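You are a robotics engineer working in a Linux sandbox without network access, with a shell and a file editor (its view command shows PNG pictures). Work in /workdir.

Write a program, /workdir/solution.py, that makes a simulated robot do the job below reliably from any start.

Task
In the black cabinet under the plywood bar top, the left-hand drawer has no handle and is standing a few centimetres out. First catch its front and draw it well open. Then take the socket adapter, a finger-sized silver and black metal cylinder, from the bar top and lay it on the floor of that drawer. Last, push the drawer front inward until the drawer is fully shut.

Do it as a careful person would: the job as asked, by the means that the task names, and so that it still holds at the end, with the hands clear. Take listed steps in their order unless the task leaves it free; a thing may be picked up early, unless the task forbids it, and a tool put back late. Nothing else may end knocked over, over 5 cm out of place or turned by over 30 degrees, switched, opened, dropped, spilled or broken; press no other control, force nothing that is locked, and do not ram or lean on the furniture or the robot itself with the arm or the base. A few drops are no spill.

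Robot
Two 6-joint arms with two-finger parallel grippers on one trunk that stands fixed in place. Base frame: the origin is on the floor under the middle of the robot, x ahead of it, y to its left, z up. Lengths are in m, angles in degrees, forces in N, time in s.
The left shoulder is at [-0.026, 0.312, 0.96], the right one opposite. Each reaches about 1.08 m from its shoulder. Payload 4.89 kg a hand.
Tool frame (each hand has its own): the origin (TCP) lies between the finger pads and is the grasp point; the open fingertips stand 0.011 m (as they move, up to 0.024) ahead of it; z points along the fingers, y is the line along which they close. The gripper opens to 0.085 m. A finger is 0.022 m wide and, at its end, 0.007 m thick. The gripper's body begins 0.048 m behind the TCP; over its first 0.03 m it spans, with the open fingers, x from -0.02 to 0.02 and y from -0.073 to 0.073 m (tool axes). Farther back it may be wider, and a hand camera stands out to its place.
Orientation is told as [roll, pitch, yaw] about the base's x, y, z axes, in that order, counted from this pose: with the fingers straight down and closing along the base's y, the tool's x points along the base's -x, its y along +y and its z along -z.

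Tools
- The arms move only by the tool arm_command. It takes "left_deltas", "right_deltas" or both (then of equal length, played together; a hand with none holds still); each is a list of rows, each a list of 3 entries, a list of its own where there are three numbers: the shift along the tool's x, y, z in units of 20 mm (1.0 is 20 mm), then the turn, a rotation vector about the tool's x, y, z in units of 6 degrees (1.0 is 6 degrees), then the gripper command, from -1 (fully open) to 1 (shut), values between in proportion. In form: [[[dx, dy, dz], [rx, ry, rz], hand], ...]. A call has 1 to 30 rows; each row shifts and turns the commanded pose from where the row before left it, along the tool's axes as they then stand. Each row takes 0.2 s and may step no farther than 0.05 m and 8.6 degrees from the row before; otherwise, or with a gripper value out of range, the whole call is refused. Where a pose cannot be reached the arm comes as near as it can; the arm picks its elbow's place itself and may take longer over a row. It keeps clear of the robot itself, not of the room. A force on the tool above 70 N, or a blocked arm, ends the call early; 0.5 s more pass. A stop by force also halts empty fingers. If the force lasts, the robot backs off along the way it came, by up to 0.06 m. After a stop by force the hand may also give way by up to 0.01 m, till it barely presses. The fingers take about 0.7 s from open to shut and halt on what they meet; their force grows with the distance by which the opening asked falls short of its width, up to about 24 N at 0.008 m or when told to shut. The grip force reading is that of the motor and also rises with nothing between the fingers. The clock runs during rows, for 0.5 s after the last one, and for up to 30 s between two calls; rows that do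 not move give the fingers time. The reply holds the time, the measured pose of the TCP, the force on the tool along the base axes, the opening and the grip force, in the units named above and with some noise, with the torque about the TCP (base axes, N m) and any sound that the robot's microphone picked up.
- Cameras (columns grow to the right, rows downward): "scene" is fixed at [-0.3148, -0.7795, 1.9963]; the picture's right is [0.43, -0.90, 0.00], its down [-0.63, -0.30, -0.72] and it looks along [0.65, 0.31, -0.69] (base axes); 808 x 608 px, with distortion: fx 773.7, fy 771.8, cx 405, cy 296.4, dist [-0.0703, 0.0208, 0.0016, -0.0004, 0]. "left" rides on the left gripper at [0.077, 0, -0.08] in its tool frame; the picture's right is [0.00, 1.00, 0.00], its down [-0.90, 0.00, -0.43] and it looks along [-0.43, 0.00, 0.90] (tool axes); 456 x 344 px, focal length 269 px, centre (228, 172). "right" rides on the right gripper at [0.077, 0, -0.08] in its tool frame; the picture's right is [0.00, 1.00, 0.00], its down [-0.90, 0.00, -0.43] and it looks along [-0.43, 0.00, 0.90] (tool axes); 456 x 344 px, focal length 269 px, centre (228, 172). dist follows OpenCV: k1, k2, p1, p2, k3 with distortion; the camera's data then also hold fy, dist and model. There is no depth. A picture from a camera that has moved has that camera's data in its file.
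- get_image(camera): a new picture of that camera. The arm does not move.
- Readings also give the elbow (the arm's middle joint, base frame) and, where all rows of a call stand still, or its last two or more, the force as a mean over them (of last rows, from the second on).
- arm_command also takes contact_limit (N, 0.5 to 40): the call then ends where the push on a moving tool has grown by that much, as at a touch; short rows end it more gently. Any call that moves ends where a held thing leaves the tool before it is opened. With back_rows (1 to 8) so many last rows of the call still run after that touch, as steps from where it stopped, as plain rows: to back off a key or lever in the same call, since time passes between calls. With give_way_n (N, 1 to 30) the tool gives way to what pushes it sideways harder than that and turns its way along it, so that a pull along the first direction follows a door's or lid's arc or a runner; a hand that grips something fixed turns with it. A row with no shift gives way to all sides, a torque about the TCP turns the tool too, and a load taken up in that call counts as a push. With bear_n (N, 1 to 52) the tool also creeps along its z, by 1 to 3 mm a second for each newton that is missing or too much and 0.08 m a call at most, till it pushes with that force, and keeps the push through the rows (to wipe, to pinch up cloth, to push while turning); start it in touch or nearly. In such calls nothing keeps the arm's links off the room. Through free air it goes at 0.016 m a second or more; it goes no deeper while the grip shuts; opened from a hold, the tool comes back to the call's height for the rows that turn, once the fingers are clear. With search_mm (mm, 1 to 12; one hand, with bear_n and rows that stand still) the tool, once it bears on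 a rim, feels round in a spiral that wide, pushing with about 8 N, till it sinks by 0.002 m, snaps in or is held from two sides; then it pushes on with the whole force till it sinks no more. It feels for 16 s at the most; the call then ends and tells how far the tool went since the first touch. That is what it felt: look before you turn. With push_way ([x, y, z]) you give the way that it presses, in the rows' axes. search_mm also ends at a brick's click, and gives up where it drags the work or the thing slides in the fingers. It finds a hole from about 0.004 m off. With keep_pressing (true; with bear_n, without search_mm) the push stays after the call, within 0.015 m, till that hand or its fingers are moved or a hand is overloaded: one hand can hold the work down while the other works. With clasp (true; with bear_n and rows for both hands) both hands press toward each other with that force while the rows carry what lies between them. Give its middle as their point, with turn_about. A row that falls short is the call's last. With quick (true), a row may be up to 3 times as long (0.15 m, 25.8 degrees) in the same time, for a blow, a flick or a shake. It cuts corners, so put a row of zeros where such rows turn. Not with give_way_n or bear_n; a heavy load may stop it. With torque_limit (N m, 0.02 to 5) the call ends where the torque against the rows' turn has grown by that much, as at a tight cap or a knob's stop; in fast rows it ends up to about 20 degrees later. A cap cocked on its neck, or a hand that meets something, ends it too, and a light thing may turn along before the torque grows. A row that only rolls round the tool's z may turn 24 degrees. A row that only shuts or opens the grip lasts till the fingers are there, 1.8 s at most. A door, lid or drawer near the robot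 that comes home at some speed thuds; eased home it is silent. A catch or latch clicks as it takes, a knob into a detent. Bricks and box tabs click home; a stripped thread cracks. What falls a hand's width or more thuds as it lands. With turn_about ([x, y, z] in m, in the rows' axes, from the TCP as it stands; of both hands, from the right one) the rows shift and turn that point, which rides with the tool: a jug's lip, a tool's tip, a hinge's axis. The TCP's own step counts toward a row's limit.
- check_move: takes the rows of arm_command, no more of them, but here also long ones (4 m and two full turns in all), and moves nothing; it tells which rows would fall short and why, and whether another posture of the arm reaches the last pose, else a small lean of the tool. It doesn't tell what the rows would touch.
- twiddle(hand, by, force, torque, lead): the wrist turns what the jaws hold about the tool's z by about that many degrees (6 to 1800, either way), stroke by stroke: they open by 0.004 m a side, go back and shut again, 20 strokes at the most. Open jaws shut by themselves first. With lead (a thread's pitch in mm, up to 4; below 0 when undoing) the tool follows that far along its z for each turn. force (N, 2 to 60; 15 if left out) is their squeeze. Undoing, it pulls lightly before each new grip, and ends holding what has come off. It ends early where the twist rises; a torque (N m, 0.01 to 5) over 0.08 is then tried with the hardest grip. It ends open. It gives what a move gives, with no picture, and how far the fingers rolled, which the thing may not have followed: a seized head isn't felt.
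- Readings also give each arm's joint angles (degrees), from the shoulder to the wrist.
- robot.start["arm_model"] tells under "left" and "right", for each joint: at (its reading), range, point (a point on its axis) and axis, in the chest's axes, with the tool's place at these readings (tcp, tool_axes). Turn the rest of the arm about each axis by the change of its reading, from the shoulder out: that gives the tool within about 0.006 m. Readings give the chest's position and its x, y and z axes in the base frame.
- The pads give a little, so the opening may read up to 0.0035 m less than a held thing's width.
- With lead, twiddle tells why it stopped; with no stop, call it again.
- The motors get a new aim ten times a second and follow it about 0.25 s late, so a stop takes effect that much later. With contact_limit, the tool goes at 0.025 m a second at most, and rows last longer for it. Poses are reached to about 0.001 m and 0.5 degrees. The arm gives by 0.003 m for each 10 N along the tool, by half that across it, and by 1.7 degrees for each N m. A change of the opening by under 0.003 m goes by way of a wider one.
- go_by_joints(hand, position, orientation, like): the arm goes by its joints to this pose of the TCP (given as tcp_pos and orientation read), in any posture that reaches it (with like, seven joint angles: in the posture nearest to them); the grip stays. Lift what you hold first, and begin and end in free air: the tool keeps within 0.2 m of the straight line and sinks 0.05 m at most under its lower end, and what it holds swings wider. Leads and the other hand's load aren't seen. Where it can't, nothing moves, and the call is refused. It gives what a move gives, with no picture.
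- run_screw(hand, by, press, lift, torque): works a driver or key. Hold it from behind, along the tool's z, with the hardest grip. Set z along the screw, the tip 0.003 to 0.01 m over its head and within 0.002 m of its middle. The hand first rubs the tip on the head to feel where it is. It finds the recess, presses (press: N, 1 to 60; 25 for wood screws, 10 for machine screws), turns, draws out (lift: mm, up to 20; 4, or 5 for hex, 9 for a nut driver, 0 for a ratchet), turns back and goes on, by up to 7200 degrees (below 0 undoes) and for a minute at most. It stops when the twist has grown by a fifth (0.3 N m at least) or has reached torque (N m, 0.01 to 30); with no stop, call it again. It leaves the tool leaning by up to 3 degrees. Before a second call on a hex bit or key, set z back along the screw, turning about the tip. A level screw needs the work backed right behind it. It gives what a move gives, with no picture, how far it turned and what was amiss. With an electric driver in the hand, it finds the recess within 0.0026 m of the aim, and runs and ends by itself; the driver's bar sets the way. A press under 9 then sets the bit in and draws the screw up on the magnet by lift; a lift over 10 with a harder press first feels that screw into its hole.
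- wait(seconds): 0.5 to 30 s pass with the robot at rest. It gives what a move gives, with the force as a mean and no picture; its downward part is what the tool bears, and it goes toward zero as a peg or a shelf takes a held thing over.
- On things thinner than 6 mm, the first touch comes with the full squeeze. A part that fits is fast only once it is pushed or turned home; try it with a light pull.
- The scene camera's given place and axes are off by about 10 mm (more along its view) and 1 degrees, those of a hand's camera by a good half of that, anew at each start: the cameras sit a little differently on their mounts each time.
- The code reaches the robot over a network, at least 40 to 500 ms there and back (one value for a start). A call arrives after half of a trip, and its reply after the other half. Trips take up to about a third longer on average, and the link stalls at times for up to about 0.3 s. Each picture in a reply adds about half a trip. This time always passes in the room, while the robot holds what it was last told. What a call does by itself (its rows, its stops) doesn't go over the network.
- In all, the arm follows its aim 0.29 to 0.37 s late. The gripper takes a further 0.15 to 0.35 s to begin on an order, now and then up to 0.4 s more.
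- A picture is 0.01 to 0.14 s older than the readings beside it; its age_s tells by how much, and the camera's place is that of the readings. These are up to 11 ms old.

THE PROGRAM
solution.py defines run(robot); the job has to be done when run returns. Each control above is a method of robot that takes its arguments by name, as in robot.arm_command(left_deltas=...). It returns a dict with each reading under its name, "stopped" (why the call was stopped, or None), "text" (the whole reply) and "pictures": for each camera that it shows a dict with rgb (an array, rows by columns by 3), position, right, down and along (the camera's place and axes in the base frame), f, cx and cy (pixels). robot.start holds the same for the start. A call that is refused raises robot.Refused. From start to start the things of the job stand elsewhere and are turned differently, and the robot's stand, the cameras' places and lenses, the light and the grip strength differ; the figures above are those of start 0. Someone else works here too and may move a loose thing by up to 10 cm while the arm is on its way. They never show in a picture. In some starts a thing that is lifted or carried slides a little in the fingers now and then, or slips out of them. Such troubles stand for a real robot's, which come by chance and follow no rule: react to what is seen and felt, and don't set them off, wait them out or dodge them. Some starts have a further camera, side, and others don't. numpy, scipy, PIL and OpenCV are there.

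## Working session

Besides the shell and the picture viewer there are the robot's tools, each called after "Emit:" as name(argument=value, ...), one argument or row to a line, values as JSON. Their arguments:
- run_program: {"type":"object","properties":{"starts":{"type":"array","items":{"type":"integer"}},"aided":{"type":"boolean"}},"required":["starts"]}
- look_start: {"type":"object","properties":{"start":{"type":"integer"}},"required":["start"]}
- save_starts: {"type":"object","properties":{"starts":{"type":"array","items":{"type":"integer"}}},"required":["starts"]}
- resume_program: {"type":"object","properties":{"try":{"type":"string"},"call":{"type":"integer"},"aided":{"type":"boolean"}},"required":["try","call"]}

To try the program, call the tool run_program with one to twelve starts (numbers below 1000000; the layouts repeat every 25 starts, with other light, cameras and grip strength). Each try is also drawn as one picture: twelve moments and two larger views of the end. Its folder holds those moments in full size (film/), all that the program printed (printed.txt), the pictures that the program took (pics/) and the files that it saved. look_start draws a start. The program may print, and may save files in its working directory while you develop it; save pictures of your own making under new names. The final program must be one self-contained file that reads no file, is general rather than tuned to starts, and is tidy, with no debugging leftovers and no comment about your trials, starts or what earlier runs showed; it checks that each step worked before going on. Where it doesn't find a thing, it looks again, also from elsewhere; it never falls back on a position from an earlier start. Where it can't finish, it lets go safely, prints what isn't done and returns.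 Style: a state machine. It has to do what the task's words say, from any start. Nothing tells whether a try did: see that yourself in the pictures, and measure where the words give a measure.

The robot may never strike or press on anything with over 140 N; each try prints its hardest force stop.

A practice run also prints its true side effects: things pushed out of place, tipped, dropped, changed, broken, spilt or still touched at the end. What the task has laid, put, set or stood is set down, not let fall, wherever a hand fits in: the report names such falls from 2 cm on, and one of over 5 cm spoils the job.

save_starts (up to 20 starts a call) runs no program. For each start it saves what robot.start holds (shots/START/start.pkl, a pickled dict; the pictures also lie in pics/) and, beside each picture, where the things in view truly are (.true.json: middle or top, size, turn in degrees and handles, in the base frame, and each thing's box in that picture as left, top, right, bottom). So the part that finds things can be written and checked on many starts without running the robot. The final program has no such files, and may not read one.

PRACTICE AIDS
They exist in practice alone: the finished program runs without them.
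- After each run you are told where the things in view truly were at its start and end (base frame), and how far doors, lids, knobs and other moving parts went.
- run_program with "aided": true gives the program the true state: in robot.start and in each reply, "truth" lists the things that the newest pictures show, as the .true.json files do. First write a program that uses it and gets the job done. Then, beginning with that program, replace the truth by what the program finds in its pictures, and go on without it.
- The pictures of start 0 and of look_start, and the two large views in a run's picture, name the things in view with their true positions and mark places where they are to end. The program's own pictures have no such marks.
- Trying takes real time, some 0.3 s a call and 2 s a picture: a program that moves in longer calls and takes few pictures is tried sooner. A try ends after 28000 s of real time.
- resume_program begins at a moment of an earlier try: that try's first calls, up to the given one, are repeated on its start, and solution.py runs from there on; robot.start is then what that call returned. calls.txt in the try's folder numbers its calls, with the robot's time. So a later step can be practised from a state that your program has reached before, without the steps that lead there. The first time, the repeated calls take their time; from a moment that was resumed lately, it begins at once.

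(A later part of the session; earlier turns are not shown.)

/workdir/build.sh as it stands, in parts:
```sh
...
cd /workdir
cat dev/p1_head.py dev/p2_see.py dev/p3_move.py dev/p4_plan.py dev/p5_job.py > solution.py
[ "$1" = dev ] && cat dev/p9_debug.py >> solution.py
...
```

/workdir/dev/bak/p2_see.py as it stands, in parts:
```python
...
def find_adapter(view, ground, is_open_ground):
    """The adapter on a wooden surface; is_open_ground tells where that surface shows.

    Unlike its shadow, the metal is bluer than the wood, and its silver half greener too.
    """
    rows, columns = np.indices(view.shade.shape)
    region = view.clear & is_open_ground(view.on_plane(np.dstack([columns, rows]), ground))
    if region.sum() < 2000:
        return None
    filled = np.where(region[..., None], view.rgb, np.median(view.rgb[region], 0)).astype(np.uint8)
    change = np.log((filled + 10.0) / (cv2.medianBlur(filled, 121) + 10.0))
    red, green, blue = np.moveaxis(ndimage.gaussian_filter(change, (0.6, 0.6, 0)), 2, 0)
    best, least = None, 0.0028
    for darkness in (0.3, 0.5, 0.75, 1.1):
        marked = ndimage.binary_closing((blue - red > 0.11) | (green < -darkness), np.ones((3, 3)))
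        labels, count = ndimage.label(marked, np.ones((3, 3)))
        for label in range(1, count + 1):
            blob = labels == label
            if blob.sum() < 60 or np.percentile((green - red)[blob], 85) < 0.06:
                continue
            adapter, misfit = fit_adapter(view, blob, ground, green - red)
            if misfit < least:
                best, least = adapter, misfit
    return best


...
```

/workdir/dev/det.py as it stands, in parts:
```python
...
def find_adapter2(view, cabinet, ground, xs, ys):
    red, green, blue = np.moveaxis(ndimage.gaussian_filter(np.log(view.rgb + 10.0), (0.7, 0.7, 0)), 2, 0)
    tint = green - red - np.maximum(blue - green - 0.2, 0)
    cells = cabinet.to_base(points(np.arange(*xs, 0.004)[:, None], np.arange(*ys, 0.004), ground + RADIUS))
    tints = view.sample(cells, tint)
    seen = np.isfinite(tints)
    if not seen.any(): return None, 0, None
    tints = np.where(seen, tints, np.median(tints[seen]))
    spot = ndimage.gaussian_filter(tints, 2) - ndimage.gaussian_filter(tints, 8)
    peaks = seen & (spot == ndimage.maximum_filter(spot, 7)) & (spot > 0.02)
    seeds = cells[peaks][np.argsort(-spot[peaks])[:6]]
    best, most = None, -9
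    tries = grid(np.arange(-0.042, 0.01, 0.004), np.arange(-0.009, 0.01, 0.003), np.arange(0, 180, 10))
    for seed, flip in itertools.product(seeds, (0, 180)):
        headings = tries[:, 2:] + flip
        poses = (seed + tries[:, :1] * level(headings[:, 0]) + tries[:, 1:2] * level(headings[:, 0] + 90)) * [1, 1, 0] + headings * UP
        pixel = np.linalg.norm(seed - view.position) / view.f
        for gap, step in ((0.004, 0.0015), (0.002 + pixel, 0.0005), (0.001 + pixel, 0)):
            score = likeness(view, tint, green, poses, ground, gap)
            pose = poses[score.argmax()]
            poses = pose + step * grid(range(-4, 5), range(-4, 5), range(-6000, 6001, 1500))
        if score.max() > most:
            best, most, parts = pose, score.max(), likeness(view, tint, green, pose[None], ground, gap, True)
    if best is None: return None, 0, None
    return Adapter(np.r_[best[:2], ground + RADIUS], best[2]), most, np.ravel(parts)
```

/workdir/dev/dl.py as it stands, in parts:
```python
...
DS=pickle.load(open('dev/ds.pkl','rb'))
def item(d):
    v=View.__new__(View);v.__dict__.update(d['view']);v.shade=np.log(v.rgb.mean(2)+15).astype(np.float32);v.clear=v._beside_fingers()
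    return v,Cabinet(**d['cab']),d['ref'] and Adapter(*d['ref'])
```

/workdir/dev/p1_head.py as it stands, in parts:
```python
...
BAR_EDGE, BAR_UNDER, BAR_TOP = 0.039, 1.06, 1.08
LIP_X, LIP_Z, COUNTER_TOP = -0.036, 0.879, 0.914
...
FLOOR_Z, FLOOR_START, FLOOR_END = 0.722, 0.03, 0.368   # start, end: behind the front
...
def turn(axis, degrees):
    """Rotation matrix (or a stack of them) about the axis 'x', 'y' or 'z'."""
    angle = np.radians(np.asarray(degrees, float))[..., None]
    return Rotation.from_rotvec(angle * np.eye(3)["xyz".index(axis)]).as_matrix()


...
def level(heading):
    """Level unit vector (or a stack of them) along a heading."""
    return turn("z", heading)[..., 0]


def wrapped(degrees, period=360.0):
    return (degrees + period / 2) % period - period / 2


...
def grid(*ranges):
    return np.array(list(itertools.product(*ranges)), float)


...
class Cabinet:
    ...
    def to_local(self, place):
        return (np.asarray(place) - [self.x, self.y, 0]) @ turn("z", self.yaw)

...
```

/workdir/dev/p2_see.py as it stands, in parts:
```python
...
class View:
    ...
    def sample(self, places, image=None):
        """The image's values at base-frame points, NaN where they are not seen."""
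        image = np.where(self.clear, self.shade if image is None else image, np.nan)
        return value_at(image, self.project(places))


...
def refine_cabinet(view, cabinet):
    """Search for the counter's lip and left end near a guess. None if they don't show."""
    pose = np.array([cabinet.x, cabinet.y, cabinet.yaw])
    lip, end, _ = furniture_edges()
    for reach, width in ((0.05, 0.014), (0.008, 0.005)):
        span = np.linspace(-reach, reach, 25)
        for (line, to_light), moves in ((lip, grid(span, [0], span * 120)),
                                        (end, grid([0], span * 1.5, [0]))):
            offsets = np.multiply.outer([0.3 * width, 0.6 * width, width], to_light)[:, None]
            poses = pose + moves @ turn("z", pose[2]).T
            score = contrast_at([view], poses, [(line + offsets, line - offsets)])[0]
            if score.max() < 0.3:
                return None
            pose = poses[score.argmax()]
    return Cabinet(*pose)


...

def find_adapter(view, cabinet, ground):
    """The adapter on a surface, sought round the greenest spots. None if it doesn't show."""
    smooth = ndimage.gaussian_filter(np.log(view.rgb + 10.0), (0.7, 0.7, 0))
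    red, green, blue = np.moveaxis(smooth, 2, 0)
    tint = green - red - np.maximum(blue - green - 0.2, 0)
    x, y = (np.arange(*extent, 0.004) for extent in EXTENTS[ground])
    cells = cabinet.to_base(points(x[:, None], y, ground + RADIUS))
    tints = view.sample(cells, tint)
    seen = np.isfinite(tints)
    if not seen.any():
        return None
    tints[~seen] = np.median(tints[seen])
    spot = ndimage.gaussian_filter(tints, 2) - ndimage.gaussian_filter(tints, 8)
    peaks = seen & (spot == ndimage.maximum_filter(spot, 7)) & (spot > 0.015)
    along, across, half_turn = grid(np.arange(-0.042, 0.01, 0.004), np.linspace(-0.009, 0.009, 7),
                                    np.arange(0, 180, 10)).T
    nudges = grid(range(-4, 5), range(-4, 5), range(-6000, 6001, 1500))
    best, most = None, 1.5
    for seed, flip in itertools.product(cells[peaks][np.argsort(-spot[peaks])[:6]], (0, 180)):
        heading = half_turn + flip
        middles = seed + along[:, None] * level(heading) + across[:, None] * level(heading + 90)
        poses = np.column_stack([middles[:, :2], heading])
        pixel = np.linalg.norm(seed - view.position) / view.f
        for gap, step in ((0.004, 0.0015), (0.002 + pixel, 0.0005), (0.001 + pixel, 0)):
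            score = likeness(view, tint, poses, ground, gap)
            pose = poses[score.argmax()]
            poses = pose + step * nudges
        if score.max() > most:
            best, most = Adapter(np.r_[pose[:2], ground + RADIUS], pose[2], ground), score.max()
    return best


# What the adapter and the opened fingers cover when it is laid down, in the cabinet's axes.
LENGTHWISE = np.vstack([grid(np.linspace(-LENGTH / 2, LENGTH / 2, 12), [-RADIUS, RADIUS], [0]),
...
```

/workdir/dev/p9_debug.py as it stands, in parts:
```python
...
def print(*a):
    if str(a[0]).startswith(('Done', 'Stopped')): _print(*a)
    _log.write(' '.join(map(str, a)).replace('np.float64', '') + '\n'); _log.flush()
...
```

```bash
cd /workdir && cat dev/dl.py dev/ds.py dev/t11.py dev/t12.py dev/t13.py dev/t.py dev/vv.py dev/mont.py; nproc
```

```text
exec(open('dev/vv.py').read())
DS=pickle.load(open('dev/ds.pkl','rb'))
def item(d):
    v=View.__new__(View);v.__dict__.update(d['view']);v.shade=np.log(v.rgb.mean(2)+15).astype(np.float32);v.clear=v._beside_fingers()
    return v,Cabinet(**d['cab']),d['ref'] and Adapter(*d['ref'])
# dataset of views: (run, index, ground, reference adapter or None)
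exec(open('dev/vv.py').read())
import re,os
from util import load
from t1 import truecab
D=[]
ends={26:(0.877,-0.001,0.924,-141),28:(0.712,0.03,0.732,111),30:(0.382,-0.099,0.732,81),36:(0.465,0.279,0.737,-49),40:(0.735,-0.097,0.732,93),41:(0.784,0.17,0.732,-19),45:None,46:(0.584,0.22,0.736,-79),47:(0.717,0.165,0.924,-138),38:(0.821,0.148,1.09,177),39:(0.801,-0.094,1.09,-88)}
for path in sorted(glob.glob('runs/0*/views.pkl')):
    run=path.split('/')[1]
    if run<'009' or run>'013': continue
    s=int(run.split('start')[1]);V=views(run);txt=open(f'runs/{run}/log.txt').read().split('\n');state=None
    a=[x for x in load(s%25)[1] if 'adapter' in x['name']][0];P=np.array(a['centre'])
    nn=0
    for i,l in enumerate(txt):
        if l.startswith('=='): state=l[3:]
        m=re.match(r'\s+view (\d+)',l)
        if not m: continue
        k=int(m.group(1));nxt=txt[i+1]
        if state=='map_floor': D+=[(run,k,FLOOR_Z,None,'neg'),(run,k,COUNTER_TOP,None,'neg')]
        if state=='measure_cabinet' and k in (0,1): D.append((run,k,COUNTER_TOP,None,'neg'))
        if '    find_adapter' in nxt and not (run=='009_start4' and k>24):
            g=FLOOR_Z if state=='check_drawer' else BAR_TOP
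            if 'None' in nxt:
                if run=='011_start24' and k>23 and k<37: D.append((run,k,g,None,'neg'))
                continue
            v=[float(x) for x in re.findall(r'-?\d+\.\d*',nxt)[:4]]
            ref=Adapter(np.array(v[:3]),v[3]);kind=state
            if np.linalg.norm(ref.middle-P)<0.014 and abs(wrapped(ref.heading-a['yaw'],180))<8 and not any('== carry' in t for t in txt[:i]): ref=Adapter(P,a['yaw']+180);kind+='*'
            if run=='012_start27' and k>14: continue
            D.append((run,k,g,ref,kind))
    if run.startswith('012') and s in ends:
        e=ends[s]
        for k in range(len(V)-9,len(V)):
            for g in (COUNTER_TOP,FLOOR_Z):
                if e and abs(e[2]-g-0.011)<0.01: D.append((run,k,g,Adapter(np.array(e[:3]),e[3]+180),'fallen'))
                else: D.append((run,k,g,None,'neg'))
for k in (23,26,28,29,31,33): D.append(('011_start24',k,COUNTER_TOP,Adapter(np.array([0.746,0.072,0.924]),340),'fallen'))
out=[];cache={}
for run,k,g,ref,kind in D:
    if run not in cache: cache={run:pickle.load(open(f'/workdir/runs/{run}/views.pkl','rb'))}
    d=cache[run][k];last=[x['cab'] for x in cache[run][:max(k+1,5)] if x['cab']][-1]
    out.append(dict(run=run,k=k,ground=g,ref=ref and (ref.middle,ref.heading),kind=kind,view=d,cab=last))
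pickle.dump(out,open('dev/ds.pkl','wb'));print(Counter((d['kind'],d['ground']) for d in out))
exec(open('dev/dl.py').read());exec(open('dev/det.py').read())
from multiprocessing import Pool
def one(i):
    d=DS[i];v,c,ref=item(d);g=d['ground']
    xs,ys={BAR_TOP:((BAR_EDGE,0.5),(-0.6,0.6)),COUNTER_TOP:((LIP_X,0.25),(COUNTER_RIGHT,COUNTER_LEFT)),FLOOR_Z:((-0.35,0.08),(-0.16,0.16))}[g]
    t=time.process_time();a,s,p=find_adapter2(v,c,g,xs,ys);t=time.process_time()-t
    vis=None;e=None
    if ref:
        vis=np.isfinite(v.sample(ref.outline())).mean()
        if a: e=np.r_[1e3*(a.middle-ref.middle)@level(ref.heading),1e3*(a.middle-ref.middle)@level(ref.heading+90),wrapped(a.heading-ref.heading)]
    return i,s,p,vis,e,t,a and (a.middle,a.heading)
with Pool(2) as P: R=P.map(one,range(len(DS)))
pickle.dump(R,open('dev/r11.pkl','wb'))
print('time',np.mean([r[5] for r in R]))
for g in (BAR_TOP,COUNTER_TOP,FLOOR_Z):
    neg=sorted([r for r in R if DS[r[0]]['ground']==g and not DS[r[0]]['ref']],key=lambda r:-r[1])[:4]
    print('NEG',g,[(r[0],round(r[1],2),None if r[2] is None else r[2].round(2).tolist()) for r in neg])
for kind in sorted({d['kind'] for d in DS}-{'neg'}):
    rr=[r for r in R if DS[r[0]]['kind']==kind and r[3]>0.95]
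    ok=[r for r in rr if r[4] is not None and np.hypot(*r[4][:2])<9 and abs(r[4][2])<10]
    E=np.array([r[4] for r in ok]);print(kind,len(ok),'/',len(rr),'mean',E.mean(0).round(1),'sd',E.std(0).round(1),'low',[(r[0],float(round(r[1],2))) for r in sorted(ok,key=lambda r:r[1])[:4]])
    for r in rr:
        if not any(r is o for o in ok): print('    bad',r[0],DS[r[0]]['run'],DS[r[0]]['k'],round(r[1],2),r[2],r[4])
exec(open('dev/dl.py').read());exec(open('dev/det.py').read()) if 'half_outline' not in globals() else 0
R=pickle.load(open('dev/r11.pkl','rb'));T=[]
for i in map(int,sys.argv[1:]):
    v,c,ref=item(DS[i]);m,h=R[i][6];r=int(np.clip(0.08*v.f/np.linalg.norm(m-v.position),30,110))
    im=crop(v,m,r,1);s=300/(2*r);im=cv2.resize(im,(300,300),interpolation=cv2.INTER_CUBIC);u0=np.int32(v.project(m))-r
    for w,rad,col in ((1,RADIUS,(0,255,0)),(-1,BLACK_RADIUS,(0,0,255))):
        P,_=half_outline(v.position,m[None,None],w*level(h)[None,None],rad)
        for q in v.project(P[0]): cv2.circle(im,tuple(np.int32((q-u0+0.5)*s)),2,col,-1)
    cv2.putText(im,'%d %.2f %s'%(i,R[i][1],c.to_local(m)[:2].round(2)),(3,15),0,0.5,(0,255,255),1);T.append(im)
while len(T)%5: T.append(T[0]*0)
cv2.imwrite('pics/m2.png',np.vstack([np.hstack(T[i:i+5]) for i in range(0,len(T),5)]))
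exec(open('dev/vv.py').read())
from util import load
from t1 import truecab
from multiprocessing import Pool
class R: pass
V=views('011_start16');r=R();r.start=load(1)[0]
F0=FloorMap(V[4],V[4].cab)
def setup(s):
    T=Cabinet(**truecab(load(s)[1]).__dict__);T.opening=F0.cabinet.opening
    F=FloorMap.__new__(FloorMap);F.__dict__.update(F0.__dict__);F.cabinet=T
    hands=[Hand(r,'left'),Hand(r,'right')]
    return T,F,(hands[::-1] if T.y<0 else hands)
def desc(g): return g and '%s skew %d lean %d>%d'%(g.hand.side[0],g.skew,g.source.lean,g.target.lean)
def plan(hands,ad,F):
    for kind,c in (('lay',grasps_to_lay(hands,ad,F)),('fetch',grasps_to_fetch(hands,ad,F)),('tilt',grasps_to_lay(hands,ad,F,26))):
        g=best_grasp(c,F.cabinet)
        if g: return kind,g
    return 'none',None
def lay(s):
    T,F,hands=setup(s);a=[x for x in load(s)[1] if 'adapter' in x['name']][0];t=time.process_time()
    k,g=plan(hands,Adapter(np.array(a['centre']),a['yaw']+180,BAR_TOP),F)
    return s,k,desc(g),g and round(float(g.margin(T)),3),round(time.process_time()-t,1)
def fallen(k):
    g=np.random.default_rng(k);T,F,hands=setup(g.integers(25));t=time.process_time()
    if k%2: z=COUNTER_TOP;p=[g.uniform(-.01,.12),g.uniform(-.25,.14)]
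    else: z=FLOOR_Z;p=[g.uniform(-.29,.03),g.uniform(-.125,.125)]
    h=g.uniform(0,360);kind,G=plan(hands,Adapter(T.to_base([*p,z+RADIUS]),h+T.yaw,z),F)
    return z,np.round(p,2).tolist(),round(wrapped(h,180)),kind,desc(G),round(time.process_time()-t,1)
if __name__=='__main__':
  with Pool(2) as P:
    if 'l' in sys.argv[1]:
        for x in P.map(lay,range(25)): print(*x)
    if 'f' in sys.argv[1]:
        res=P.map(fallen,range(120));print(Counter((x[0],x[3]) for x in res),max(x[-1] for x in res));print(Counter(x[4] and x[4].split('lean')[1].split('>')[1] for x in res))
        for x in sorted(res,key=lambda x:x[:2]):
            if x[3]=='none': print(*x[:3],end=' | ')
import sys;sys.path.insert(0,'/workdir/dev')
from util import *
import itertools
ims=[]
for s,side in ((16,'left'),(12,'right'),(14,'left')):
    d,t=load(s);c=d['pictures']['scene'];h=d['pictures'][side]
    A=np.c_[h['right'],h['down'],h['along']]
    u0,v0,z=proj(c,h['position']);k=z/c['f']*1000*2.2;w=int(280/k)
    M=np.array([[k,0,250-k*u0],[0,k,200-k*v0]]);im=cv2.warpAffine(c['rgb'][:,:,::-1],M,(560,480),flags=cv2.INTER_CUBIC);im=(255*(im/255.)**0.55).astype(np.uint8)
    def P(x): u,v,_=proj(c,x);return tuple(np.int32(M@[u,v,1]).tolist())
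    C=list(itertools.product((-0.02,0.02),(-0.02,0.02),(-0.025,0)))
    for a,b in itertools.combinations(C,2):
        if sum(x!=y for x,y in zip(a,b))==1: cv2.line(im,P(h['position']+A@a),P(h['position']+A@b),(0,255,0))
    cv2.circle(im,P(d[side+'_tcp_pos']),3,(0,0,255))
    ims.append(im)
cv2.imwrite('pics/z.png',np.hstack(ims))
import sys,time,pickle,glob;sys.path.insert(0,'/workdir/dev')
exec(''.join(open(f'/workdir/dev/{p}.py').read() for p in ('p1_head','p2_see','p3_move','p4_plan')))
np.set_printoptions(precision=4,suppress=True,linewidth=180)
def views(run):
    out=[]
    for d in pickle.load(open(f'/workdir/runs/{run}/views.pkl','rb')):
        v=View.__new__(View);v.__dict__.update(d);v.shade=np.log(v.rgb.mean(2)+15).astype(np.float32);v.clear=v._beside_fingers()
        v.cab=Cabinet(**d['cab']) if d['cab'] else None;out.append(v)
    return out
def onbar(c):
    def f(p): x=c.to_local(p)[...,0];return (x>BAR_EDGE+0.008)&(x<BAR_BACK)
    return f
def crop(v,p,r=40,s=4,img=None):
    u,w=np.int32(v.project(np.array(p)));im=np.pad(v.rgb if img is None else img,((r+200,r+200),(r+200,r+200),(0,0)))
    u=np.clip(u,-190,640);w=np.clip(w,-190,530)
    return cv2.resize(im[w+200:w+200+2*r,u+200:u+200+2*r,::-1],None,fx=s,fy=s,interpolation=cv2.INTER_NEAREST)
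import sys,cv2,numpy as np,glob
def mont(files,out,cols=3,scale=1.3,gamma=1.0,label=True):
    ims=[]
    for f in files:
        im=cv2.imread(f) if isinstance(f,str) else f
        im=cv2.resize(im,(int(456*scale),int(344*scale)),interpolation=cv2.INTER_CUBIC if scale>1 else cv2.INTER_AREA)
        im=(255*(im/255.)**gamma).astype(np.uint8)
        if label and isinstance(f,str): cv2.putText(im,f.split('/')[1][:14]+' '+f.split('/')[-1][:9],(5,18),0,0.55,(0,255,0),2)
        ims.append(im)
    while len(ims)%cols: ims.append(np.zeros_like(ims[0]))
    cv2.imwrite(out,np.vstack([np.hstack(ims[i:i+cols]) for i in range(0,len(ims),cols)]))
if __name__=='__main__':
    mont(sys.argv[4:],'/workdir/pics/m.png',int(sys.argv[1]),float(sys.argv[2]),float(sys.argv[3]))
2
```

```bash
cd /workdir && ls runs | tail -30; ls runs/$(ls runs | tail -1); cat runs/$(ls runs | grep 011 | head -1)/log.txt | cut -c1-220 | head -120
```

```text
009_start18
009_start2
009_start4
009_start7
009_start9
010_start4
011_start10
011_start11
011_start14
011_start15
011_start16
011_start19
011_start21
011_start22
011_start23
011_start24
011_start25
011_start4
012_start26
012_start27
012_start28
012_start30
012_start36
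012_start38
012_start39
012_start40
012_start41
012_start45
012_start46
012_start47
calls.txt
film
film.png
log.txt
pics
printed.txt
solution.py
views.pkl
== find_cabinet
    guess_cabinet Cabinet(x=(0.7750000000000004), y=(0.1599999999999999), yaw=(0.0), opening=0.0) 2.3s
    Cabinet(x=(0.7750000000000004), y=(0.1599999999999999), yaw=(0.0), opening=0.0)
== measure_cabinet
   r 13  at [-0.4753 -0.66    1.3003] F [0.1, -0.7, 0.0] w 0.0853 t 5.8   
   l 10  at [-0.06    0.1997  1.1996] F [-0.1, -0.1, -0.7] w 0.0852 t 8.6   
   view 0
    fit_mount [-0.0006  0.0025 -0.0019 -0.0019  0.0011  0.0042] 1.2s
   l 10  at [-0.3207  0.0504  1.219 ] F [-1.2, -0.2, 1.0] w 0.0852 t 12.8   
   view 1
    guess_cabinet Cabinet(x=(0.7750000000000004), y=(0.1599999999999999), yaw=(0.0), opening=0.0) 3.0s
    refine_cabinet Cabinet(x=(0.7653319370703858), y=(0.18400000097477548), yaw=(-0.08000000000000004), opening=0.0) 0.1s
   l 9  at [-0.1393 -0.0002  1.0502] F [0.2, 0.7, -1.0] w 0.0852 t 18.8   
   view 2
    fit_cabinet (Cabinet(x=(0.7658114095075085), y=(0.18515844779902588), yaw=(0.07428204860084073), opening=0.0), array([-0.0007,  0.0022, -0.0018, -0.0049,  0.0021,  0.0042])) 0.2s
    measure_opening 0.059057246715945644 0.1s
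    Cabinet(x=(0.7658114095075085), y=(0.18515844779902588), yaw=(0.07428204860084073), opening=(0.059057246715945644))
== draw_open
   l 14  at [-0.1635 -0.0012  0.9624] F [0.1, 0.4, 0.4] w 0.0852 t 23.0   
   l 7  at [-0.1141  0.0001  0.8761] F [1.0, 0.4, 0.0] w 0.0852 t 25.2   
   l 4 4 at [-0.0881  0.0005  0.8332] F [0.3, 0.2, 0.1] w 0.0852 t 28.4   
   l 12 15 at [-0.3939  0.0002  0.8492] F [4.7, -1.2, -1.6] w 0.0852 t 41.9   
   l 5  at [-0.3871 -0.0005  0.8493] F [0.3, -0.3, -0.1] w 0.0852 t 43.7   
   l 9  at [-0.3863 -0.0011  0.9795] F [0.8, -0.4, 1.2] w 0.0852 t 46.3   
== check_open
   l 14  at [-0.3291  0.0001  1.1704] F [0.2, 0.5, -0.3] w 0.0852 t 50.0   
   view 3
    measure_opening 0.35365139349053926 0.2s
    Cabinet(x=(0.7658114095075085), y=(0.18515844779902588), yaw=(0.07428204860084073), opening=(0.35365139349053926))
== map_floor
   l 7  at [-0.1904 -0.0002  1.0784] F [0.1, -0.2, 0.0] w 0.0852 t 52.6   
   view 4
== find_adapter
   l 5  at [-0.1901  0.0001  1.1615] F [-0.4, -0.3, 0.2] w 0.0852 t 54.8   
   l 8  at [-0.0802 -0.0002  1.3295] F [-0.1, -0.5, -0.1] w 0.0852 t 57.2   
   view 5
    find_adapter Adapter(middle=array([1.0293, 0.1778, 1.091 ]), heading=(353.40372302485116)) 0.3s
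== hover
   l 10  at [0.204  0.0011 1.1962] F [1.0, 1.0, -0.1] w 0.0852 t 61.7   
   view 6
    find_adapter Adapter(middle=array([1.0317, 0.1776, 1.091 ]), heading=(-7.000505799305813)) 0.3s
    left 0.022 Hold(point=array([1.0416, 0.1764, 1.091 ]), heading=(352.9994942006942), lean=42) Hold(point=array([0.8645, 0.4211, 1.091 ]), heading=(7.441336205284094), lean=42) [0.099  0.2359 1.091 ]
== grip
   l 6  at [ 0.2369 -0.0057  1.1473] F [-1.2, 0.4, 0.8] w 0.0852 t 64.3   
   view 7
    find_adapter Adapter(middle=array([1.0323, 0.1776, 1.091 ]), heading=(-6.923372106637086)) 0.3s
   l 6  at [ 0.2475 -0.0048  1.1325] F [0.5, -0.1, -0.7] w 0.0852 t 66.9   
   l 13 4 at [ 0.2636 -0.0076  1.1068] F [0.1, -0.2, -0.3] w 0.0852 t 70.3   
   l 3  at [ 0.2636 -0.0075  1.1068] F [0.0, 0.6, -0.8] w 0.022 t 72.5   
== carry
   l 5  at [ 0.2463 -0.0055  1.131 ] F [-0.3, 0.0, -0.2] w 0.0 t 74.6 stopped in row 5 (left hand): the held thing left the tool; the commanded pose is now the measured one  
   view 8
   l 9  at [0.1658 0.0043 1.221 ] F [0.4, -0.7, -0.5] w 0.0 t 77.5   
   l 3  at [0.1657 0.0044 1.2212] F [0.2, -0.2, 0.5] w 0.0853 t 79.7   
== find_adapter
   l 9  at [-0.0795 -0.0075  1.33  ] F [0.8, -0.5, 0.7] w 0.0853 t 82.3   
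   view 9
    find_adapter Adapter(middle=array([1.0169, 0.1751, 1.091 ]), heading=(-3.050730765470448)) 0.3s
== hover
   l 10  at [ 0.193  -0.0071  1.1975] F [0.0, -0.9, -0.4] w 0.0853 t 86.0   
   view 10
    find_adapter Adapter(middle=array([1.0234, 0.1762, 1.091 ]), heading=(-2.9137485587755885)) 0.4s
    left 0.022 Hold(point=array([1.0334, 0.1757, 1.091 ]), heading=(-2.913748558775595), lean=38) Hold(point=array([0.7441, 0.2501, 0.733 ]), heading=(0.07428204860084073), lean=38) [-0.0217  0.065   0.733 ]
== grip
   l 6  at [ 0.2292 -0.0088  1.1471] F [-0.1, 0.0, -0.5] w 0.0853 t 88.6   
   view 11
    find_adapter Adapter(middle=array([1.0243, 0.1763, 1.091 ]), heading=(-2.7932140070465232)) 0.3s
   l 6  at [ 0.2413 -0.0089  1.1318] F [0.1, 0.1, -0.8] w 0.0853 t 91.1   
   l 12 4 at [ 0.2554 -0.0094  1.1067] F [-0.7, 0.3, -0.4] w 0.0853 t 94.4   
   l 3  at [ 0.2554 -0.0093  1.1062] F [-0.5, 0.8, 0.6] w 0.0204 t 96.8   
== carry
   l 5  at [ 0.2403 -0.0087  1.132 ] F [-0.3, 0.4, -1.8] w 0.0204 t 98.7   
   view 12
   l 41  at [-0.0499  0.0674  0.7752] F [0.6, -0.6, -1.2] w 0.0204 t 108.8   
   view 13
== set_down
   l 16 3 at [-0.0354  0.0642  0.7509] F [0.3, -0.3, 0.8] w 0.0204 t 112.5 stopped in row 14 (left hand): the force on the tool changed by as much as was asked; the commanded pose now l  
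   view 14
   l 3  at [-0.0355  0.0642  0.7509] F [0.0, -0.3, 0.3] w 0.0401 t 114.6   
   l 16  at [-0.2084  0.0653  0.9717] F [-0.4, -0.5, -0.4] w 0.0401 t 118.6   
   l 3  at [-0.2083  0.0653  0.9717] F [0.0, -1.1, -0.1] w 0.0851 t 120.6   
== check_drawer
   l 9  at [-0.1892 -0.      1.0806] F [-0.6, -0.1, -0.4] w 0.0851 t 123.3   
   view 15
    find_adapter Adapter(middle=array([0.7314, 0.2501, 0.733 ]), heading=(-0.409499314143277)) 0.3s
== push_shut
   l 9  at [-0.4083  0.0003  0.97  ] F [0.5, 0.7, -0.1] w 0.0851 t 126.5   
   l 3  at [-0.4082  0.0003  0.97  ] F [-0.7, -0.2, -0.4] w 0.0001 t 129.2   
   l 7  at [-0.4083 -0.0006  0.8892] F [0.4, 0.5, -0.2] w 0.0001 t 131.4   
   l 4 5 at [-0.4065  0.0001  0.8406] F [0.1, -0.3, -0.1] w 0.0001 t 134.6   
   l 12 15 at [-0.0573  0.0005  0.8371] F [-3.0, -0.2, 0.4] w 0.0001 t 149.8   
   l 29 10 at [-0.0398  0.0006  0.8391] F [-1.1, -0.3, 0.4] w 0.0001 t 154.4 stopped in row 20 (left hand): the force on the tool changed by as much as was asked; the commanded pose now l  
   l 5  at [-0.0694  0.0005  0.8402] F [0.3, -1.1, -0.1] w 0.0001 t 156.2   
   l 10  at [-0.1522  0.0003  0.97  ] F [0.3, -0.4, 0.7] w 0.0001 t 159.0   
   l 3  at [-0.1521  0.0003  0.9699] F [-0.6, 0.2, 0.0] w 0.0847 t 161.4   
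    Cabinet(x=(0.7658114095075085), y=(0.18515844779902588), yaw=(0.07428204860084073), opening=0.0)
== clear_away
   l 16  at [-0.4651  0.3156  1.301 ] F [0.7, -0.4, 0.4] w 0.0847 t 165.5   
Done: the adapter lies in the drawer, and the drawer is shut.
```

```bash
cd /workdir && sed -i "s/Adapter(\*d\['ref'\])/Adapter(*d['ref'],d['ground'])/" dev/dl.py && cat > dev/t14.py <<'E'
exec(open('dev/dl.py').read())
from multiprocessing import Pool
import re
src=open('dev/p2_see.py').read();src=src[src.index('def find_adapter'):src.index('# What the adapter and')]
exec(src.replace('None, 1.5','None, 0.0').replace('    return best','    return best, most').replace('        return None','        return None, 0'))
def one(i):
    d=DS[i];v,c,ref=item(d);g=d['ground']
    t=time.process_time();a,s=find_adapter(v,c,g);t=time.process_time()-t
    vis=None;e=None
    if ref:
        vis=np.isfinite(v.sample(ref.middle+grid(np.linspace(-.04,.04,9),[-.012,.012],[0])@turn('z',ref.heading).T)).mean()
        if a: e=np.r_[1e3*(a.middle-ref.middle)@level(ref.heading),1e3*(a.middle-ref.middle)@level(ref.heading+90),wrapped(a.heading-ref.heading)]
    return i,s,a and c.to_local(a.middle),vis,e,t,a and (a.middle,a.heading)
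with Pool(2) as P: R=P.map(one,range(len(DS)))
pickle.dump(R,open('dev/r11.pkl','wb'))
print('time',np.mean([r[5] for r in R]))
for g in (BAR_TOP,COUNTER_TOP,FLOOR_Z):
    neg=sorted([r for r in R if DS[r[0]]['ground']==g and not DS[r[0]]['ref']],key=lambda r:-r[1])[:5]
    print('NEG',g,[(r[0],round(float(r[1]),2),None if r[2] is None else r[2].round(2).tolist()) for r in neg])
for kind in sorted({d['kind'] for d in DS}-{'neg'}):
    rr=[r for r in R if DS[r[0]]['kind']==kind and r[3]>0.95]
    ok=[r for r in rr if r[4] is not None and np.hypot(*r[4][:2])<9 and abs(r[4][2])<10]
    E=np.array([r[4] for r in ok]);print(kind,len(ok),'/',len(rr),'mean',E.mean(0).round(1),'sd',E.std(0).round(1),'low',[(r[0],float(round(r[1],2))) for r in sorted(ok,key=lambda r:r[1])[:4]])
    for r in rr:
        if not any(r is o for o in ok): print('    bad',r[0],DS[r[0]]['run'],DS[r[0]]['k'],round(r[1],2),r[2],r[4])
print('partly seen',[(r[0],round(float(r[3]),2),round(float(r[1]),2),None if r[4] is None else r[4].round().tolist()) for r in R if r[3] is not None and r[3]<=0.95 and r[1]>1.4])
E
time python3 dev/t14.py
```

```text
time 0.7430264559422389
NEG 1.08 [(217, 0.0, None), (218, 0.0, None), (219, 0.0, None), (220, 0.0, None), (221, 0.0, None)]
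NEG 0.914 [(296, 1.46, [0.11, -0.0, 0.93]), (231, 1.45, [0.11, -0.0, 0.92]), (308, 1.43, [0.12, -0.03, 0.93]), (110, 1.41, [0.12, 0.25, 0.92]), (423, 1.41, [0.05, -0.06, 0.92])]
NEG 0.722 [(297, 0.99, [-0.28, -0.06, 0.73]), (232, 0.97, [-0.26, 0.1, 0.73]), (147, 0.97, [-0.24, -0.05, 0.73]), (229, 0.91, [-0.29, 0.06, 0.73]), (271, 0.87, [-0.09, 0.06, 0.73])]
check_drawer 20 / 20 mean [-0.5 -0.1  0.1] sd [0.6 0.4 0.7] low [(88, 1.95), (136, 1.98), (65, 1.99), (33, 2.0)]
fallen 39 / 39 mean [ 0.9 -1.6 -0.2] sd [1.9 1.6 1.9] low [(514, 1.6), (518, 1.75), (534, 1.83), (363, 1.84)]
find_adapter 17 / 17 mean [ 0.3 -0.5 -0.4] sd [1.7 0.9 1.3] low [(125, 1.69), (402, 1.84), (171, 1.95), (62, 2.0)]
find_adapter* 42 / 43 mean [-0.3  0.4 -0.3] sd [2.4 1.5 1.2] low [(18, 1.8), (12, 1.84), (122, 1.84), (21, 1.85)]
    bad 57 009_start14 6 2.11 [ 0.2657 -0.1537  1.091 ] [-4.8155  9.6343  1.    ]
grip 20 / 20 mean [-0.  -0.  -0.1] sd [1.7 0.6 0.8] low [(51, 1.74), (199, 1.77), (87, 1.79), (85, 1.8)]
grip* 33 / 33 mean [-0.2  0.1 -0.1] sd [1.9 1.2 1.4] low [(294, 1.73), (124, 1.74), (288, 1.74), (291, 1.76)]
hover 19 / 19 mean [-0.4 -0.3 -0.2] sd [1.3 0.5 0.7] low [(198, 1.85), (126, 1.85), (86, 1.86), (50, 1.9)]
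hover* 41 / 41 mean [0.1 0.3 0. ] sd [1.3 1.2 0.9] low [(150, 1.77), (289, 1.81), (290, 1.84), (84, 1.84)]
partly seen [(114, 0.89, 1.5, [-5.0, 2.0, -1.0]), (173, 0.94, 2.14, [0.0, -0.0, -2.0]), (270, 0.56, 1.48, [14.0, 5.0, -32.0]), (315, 0.94, 2.03, [-2.0, -1.0, 0.0]), (441, 0.78, 1.79, [0.0, -1.0, -2.0]), (470, 0.78, 1.45, [3.0, -1.0, 2.0])]
real	3m38.476s
user	6m46.960s
sys	0m11.260s
```

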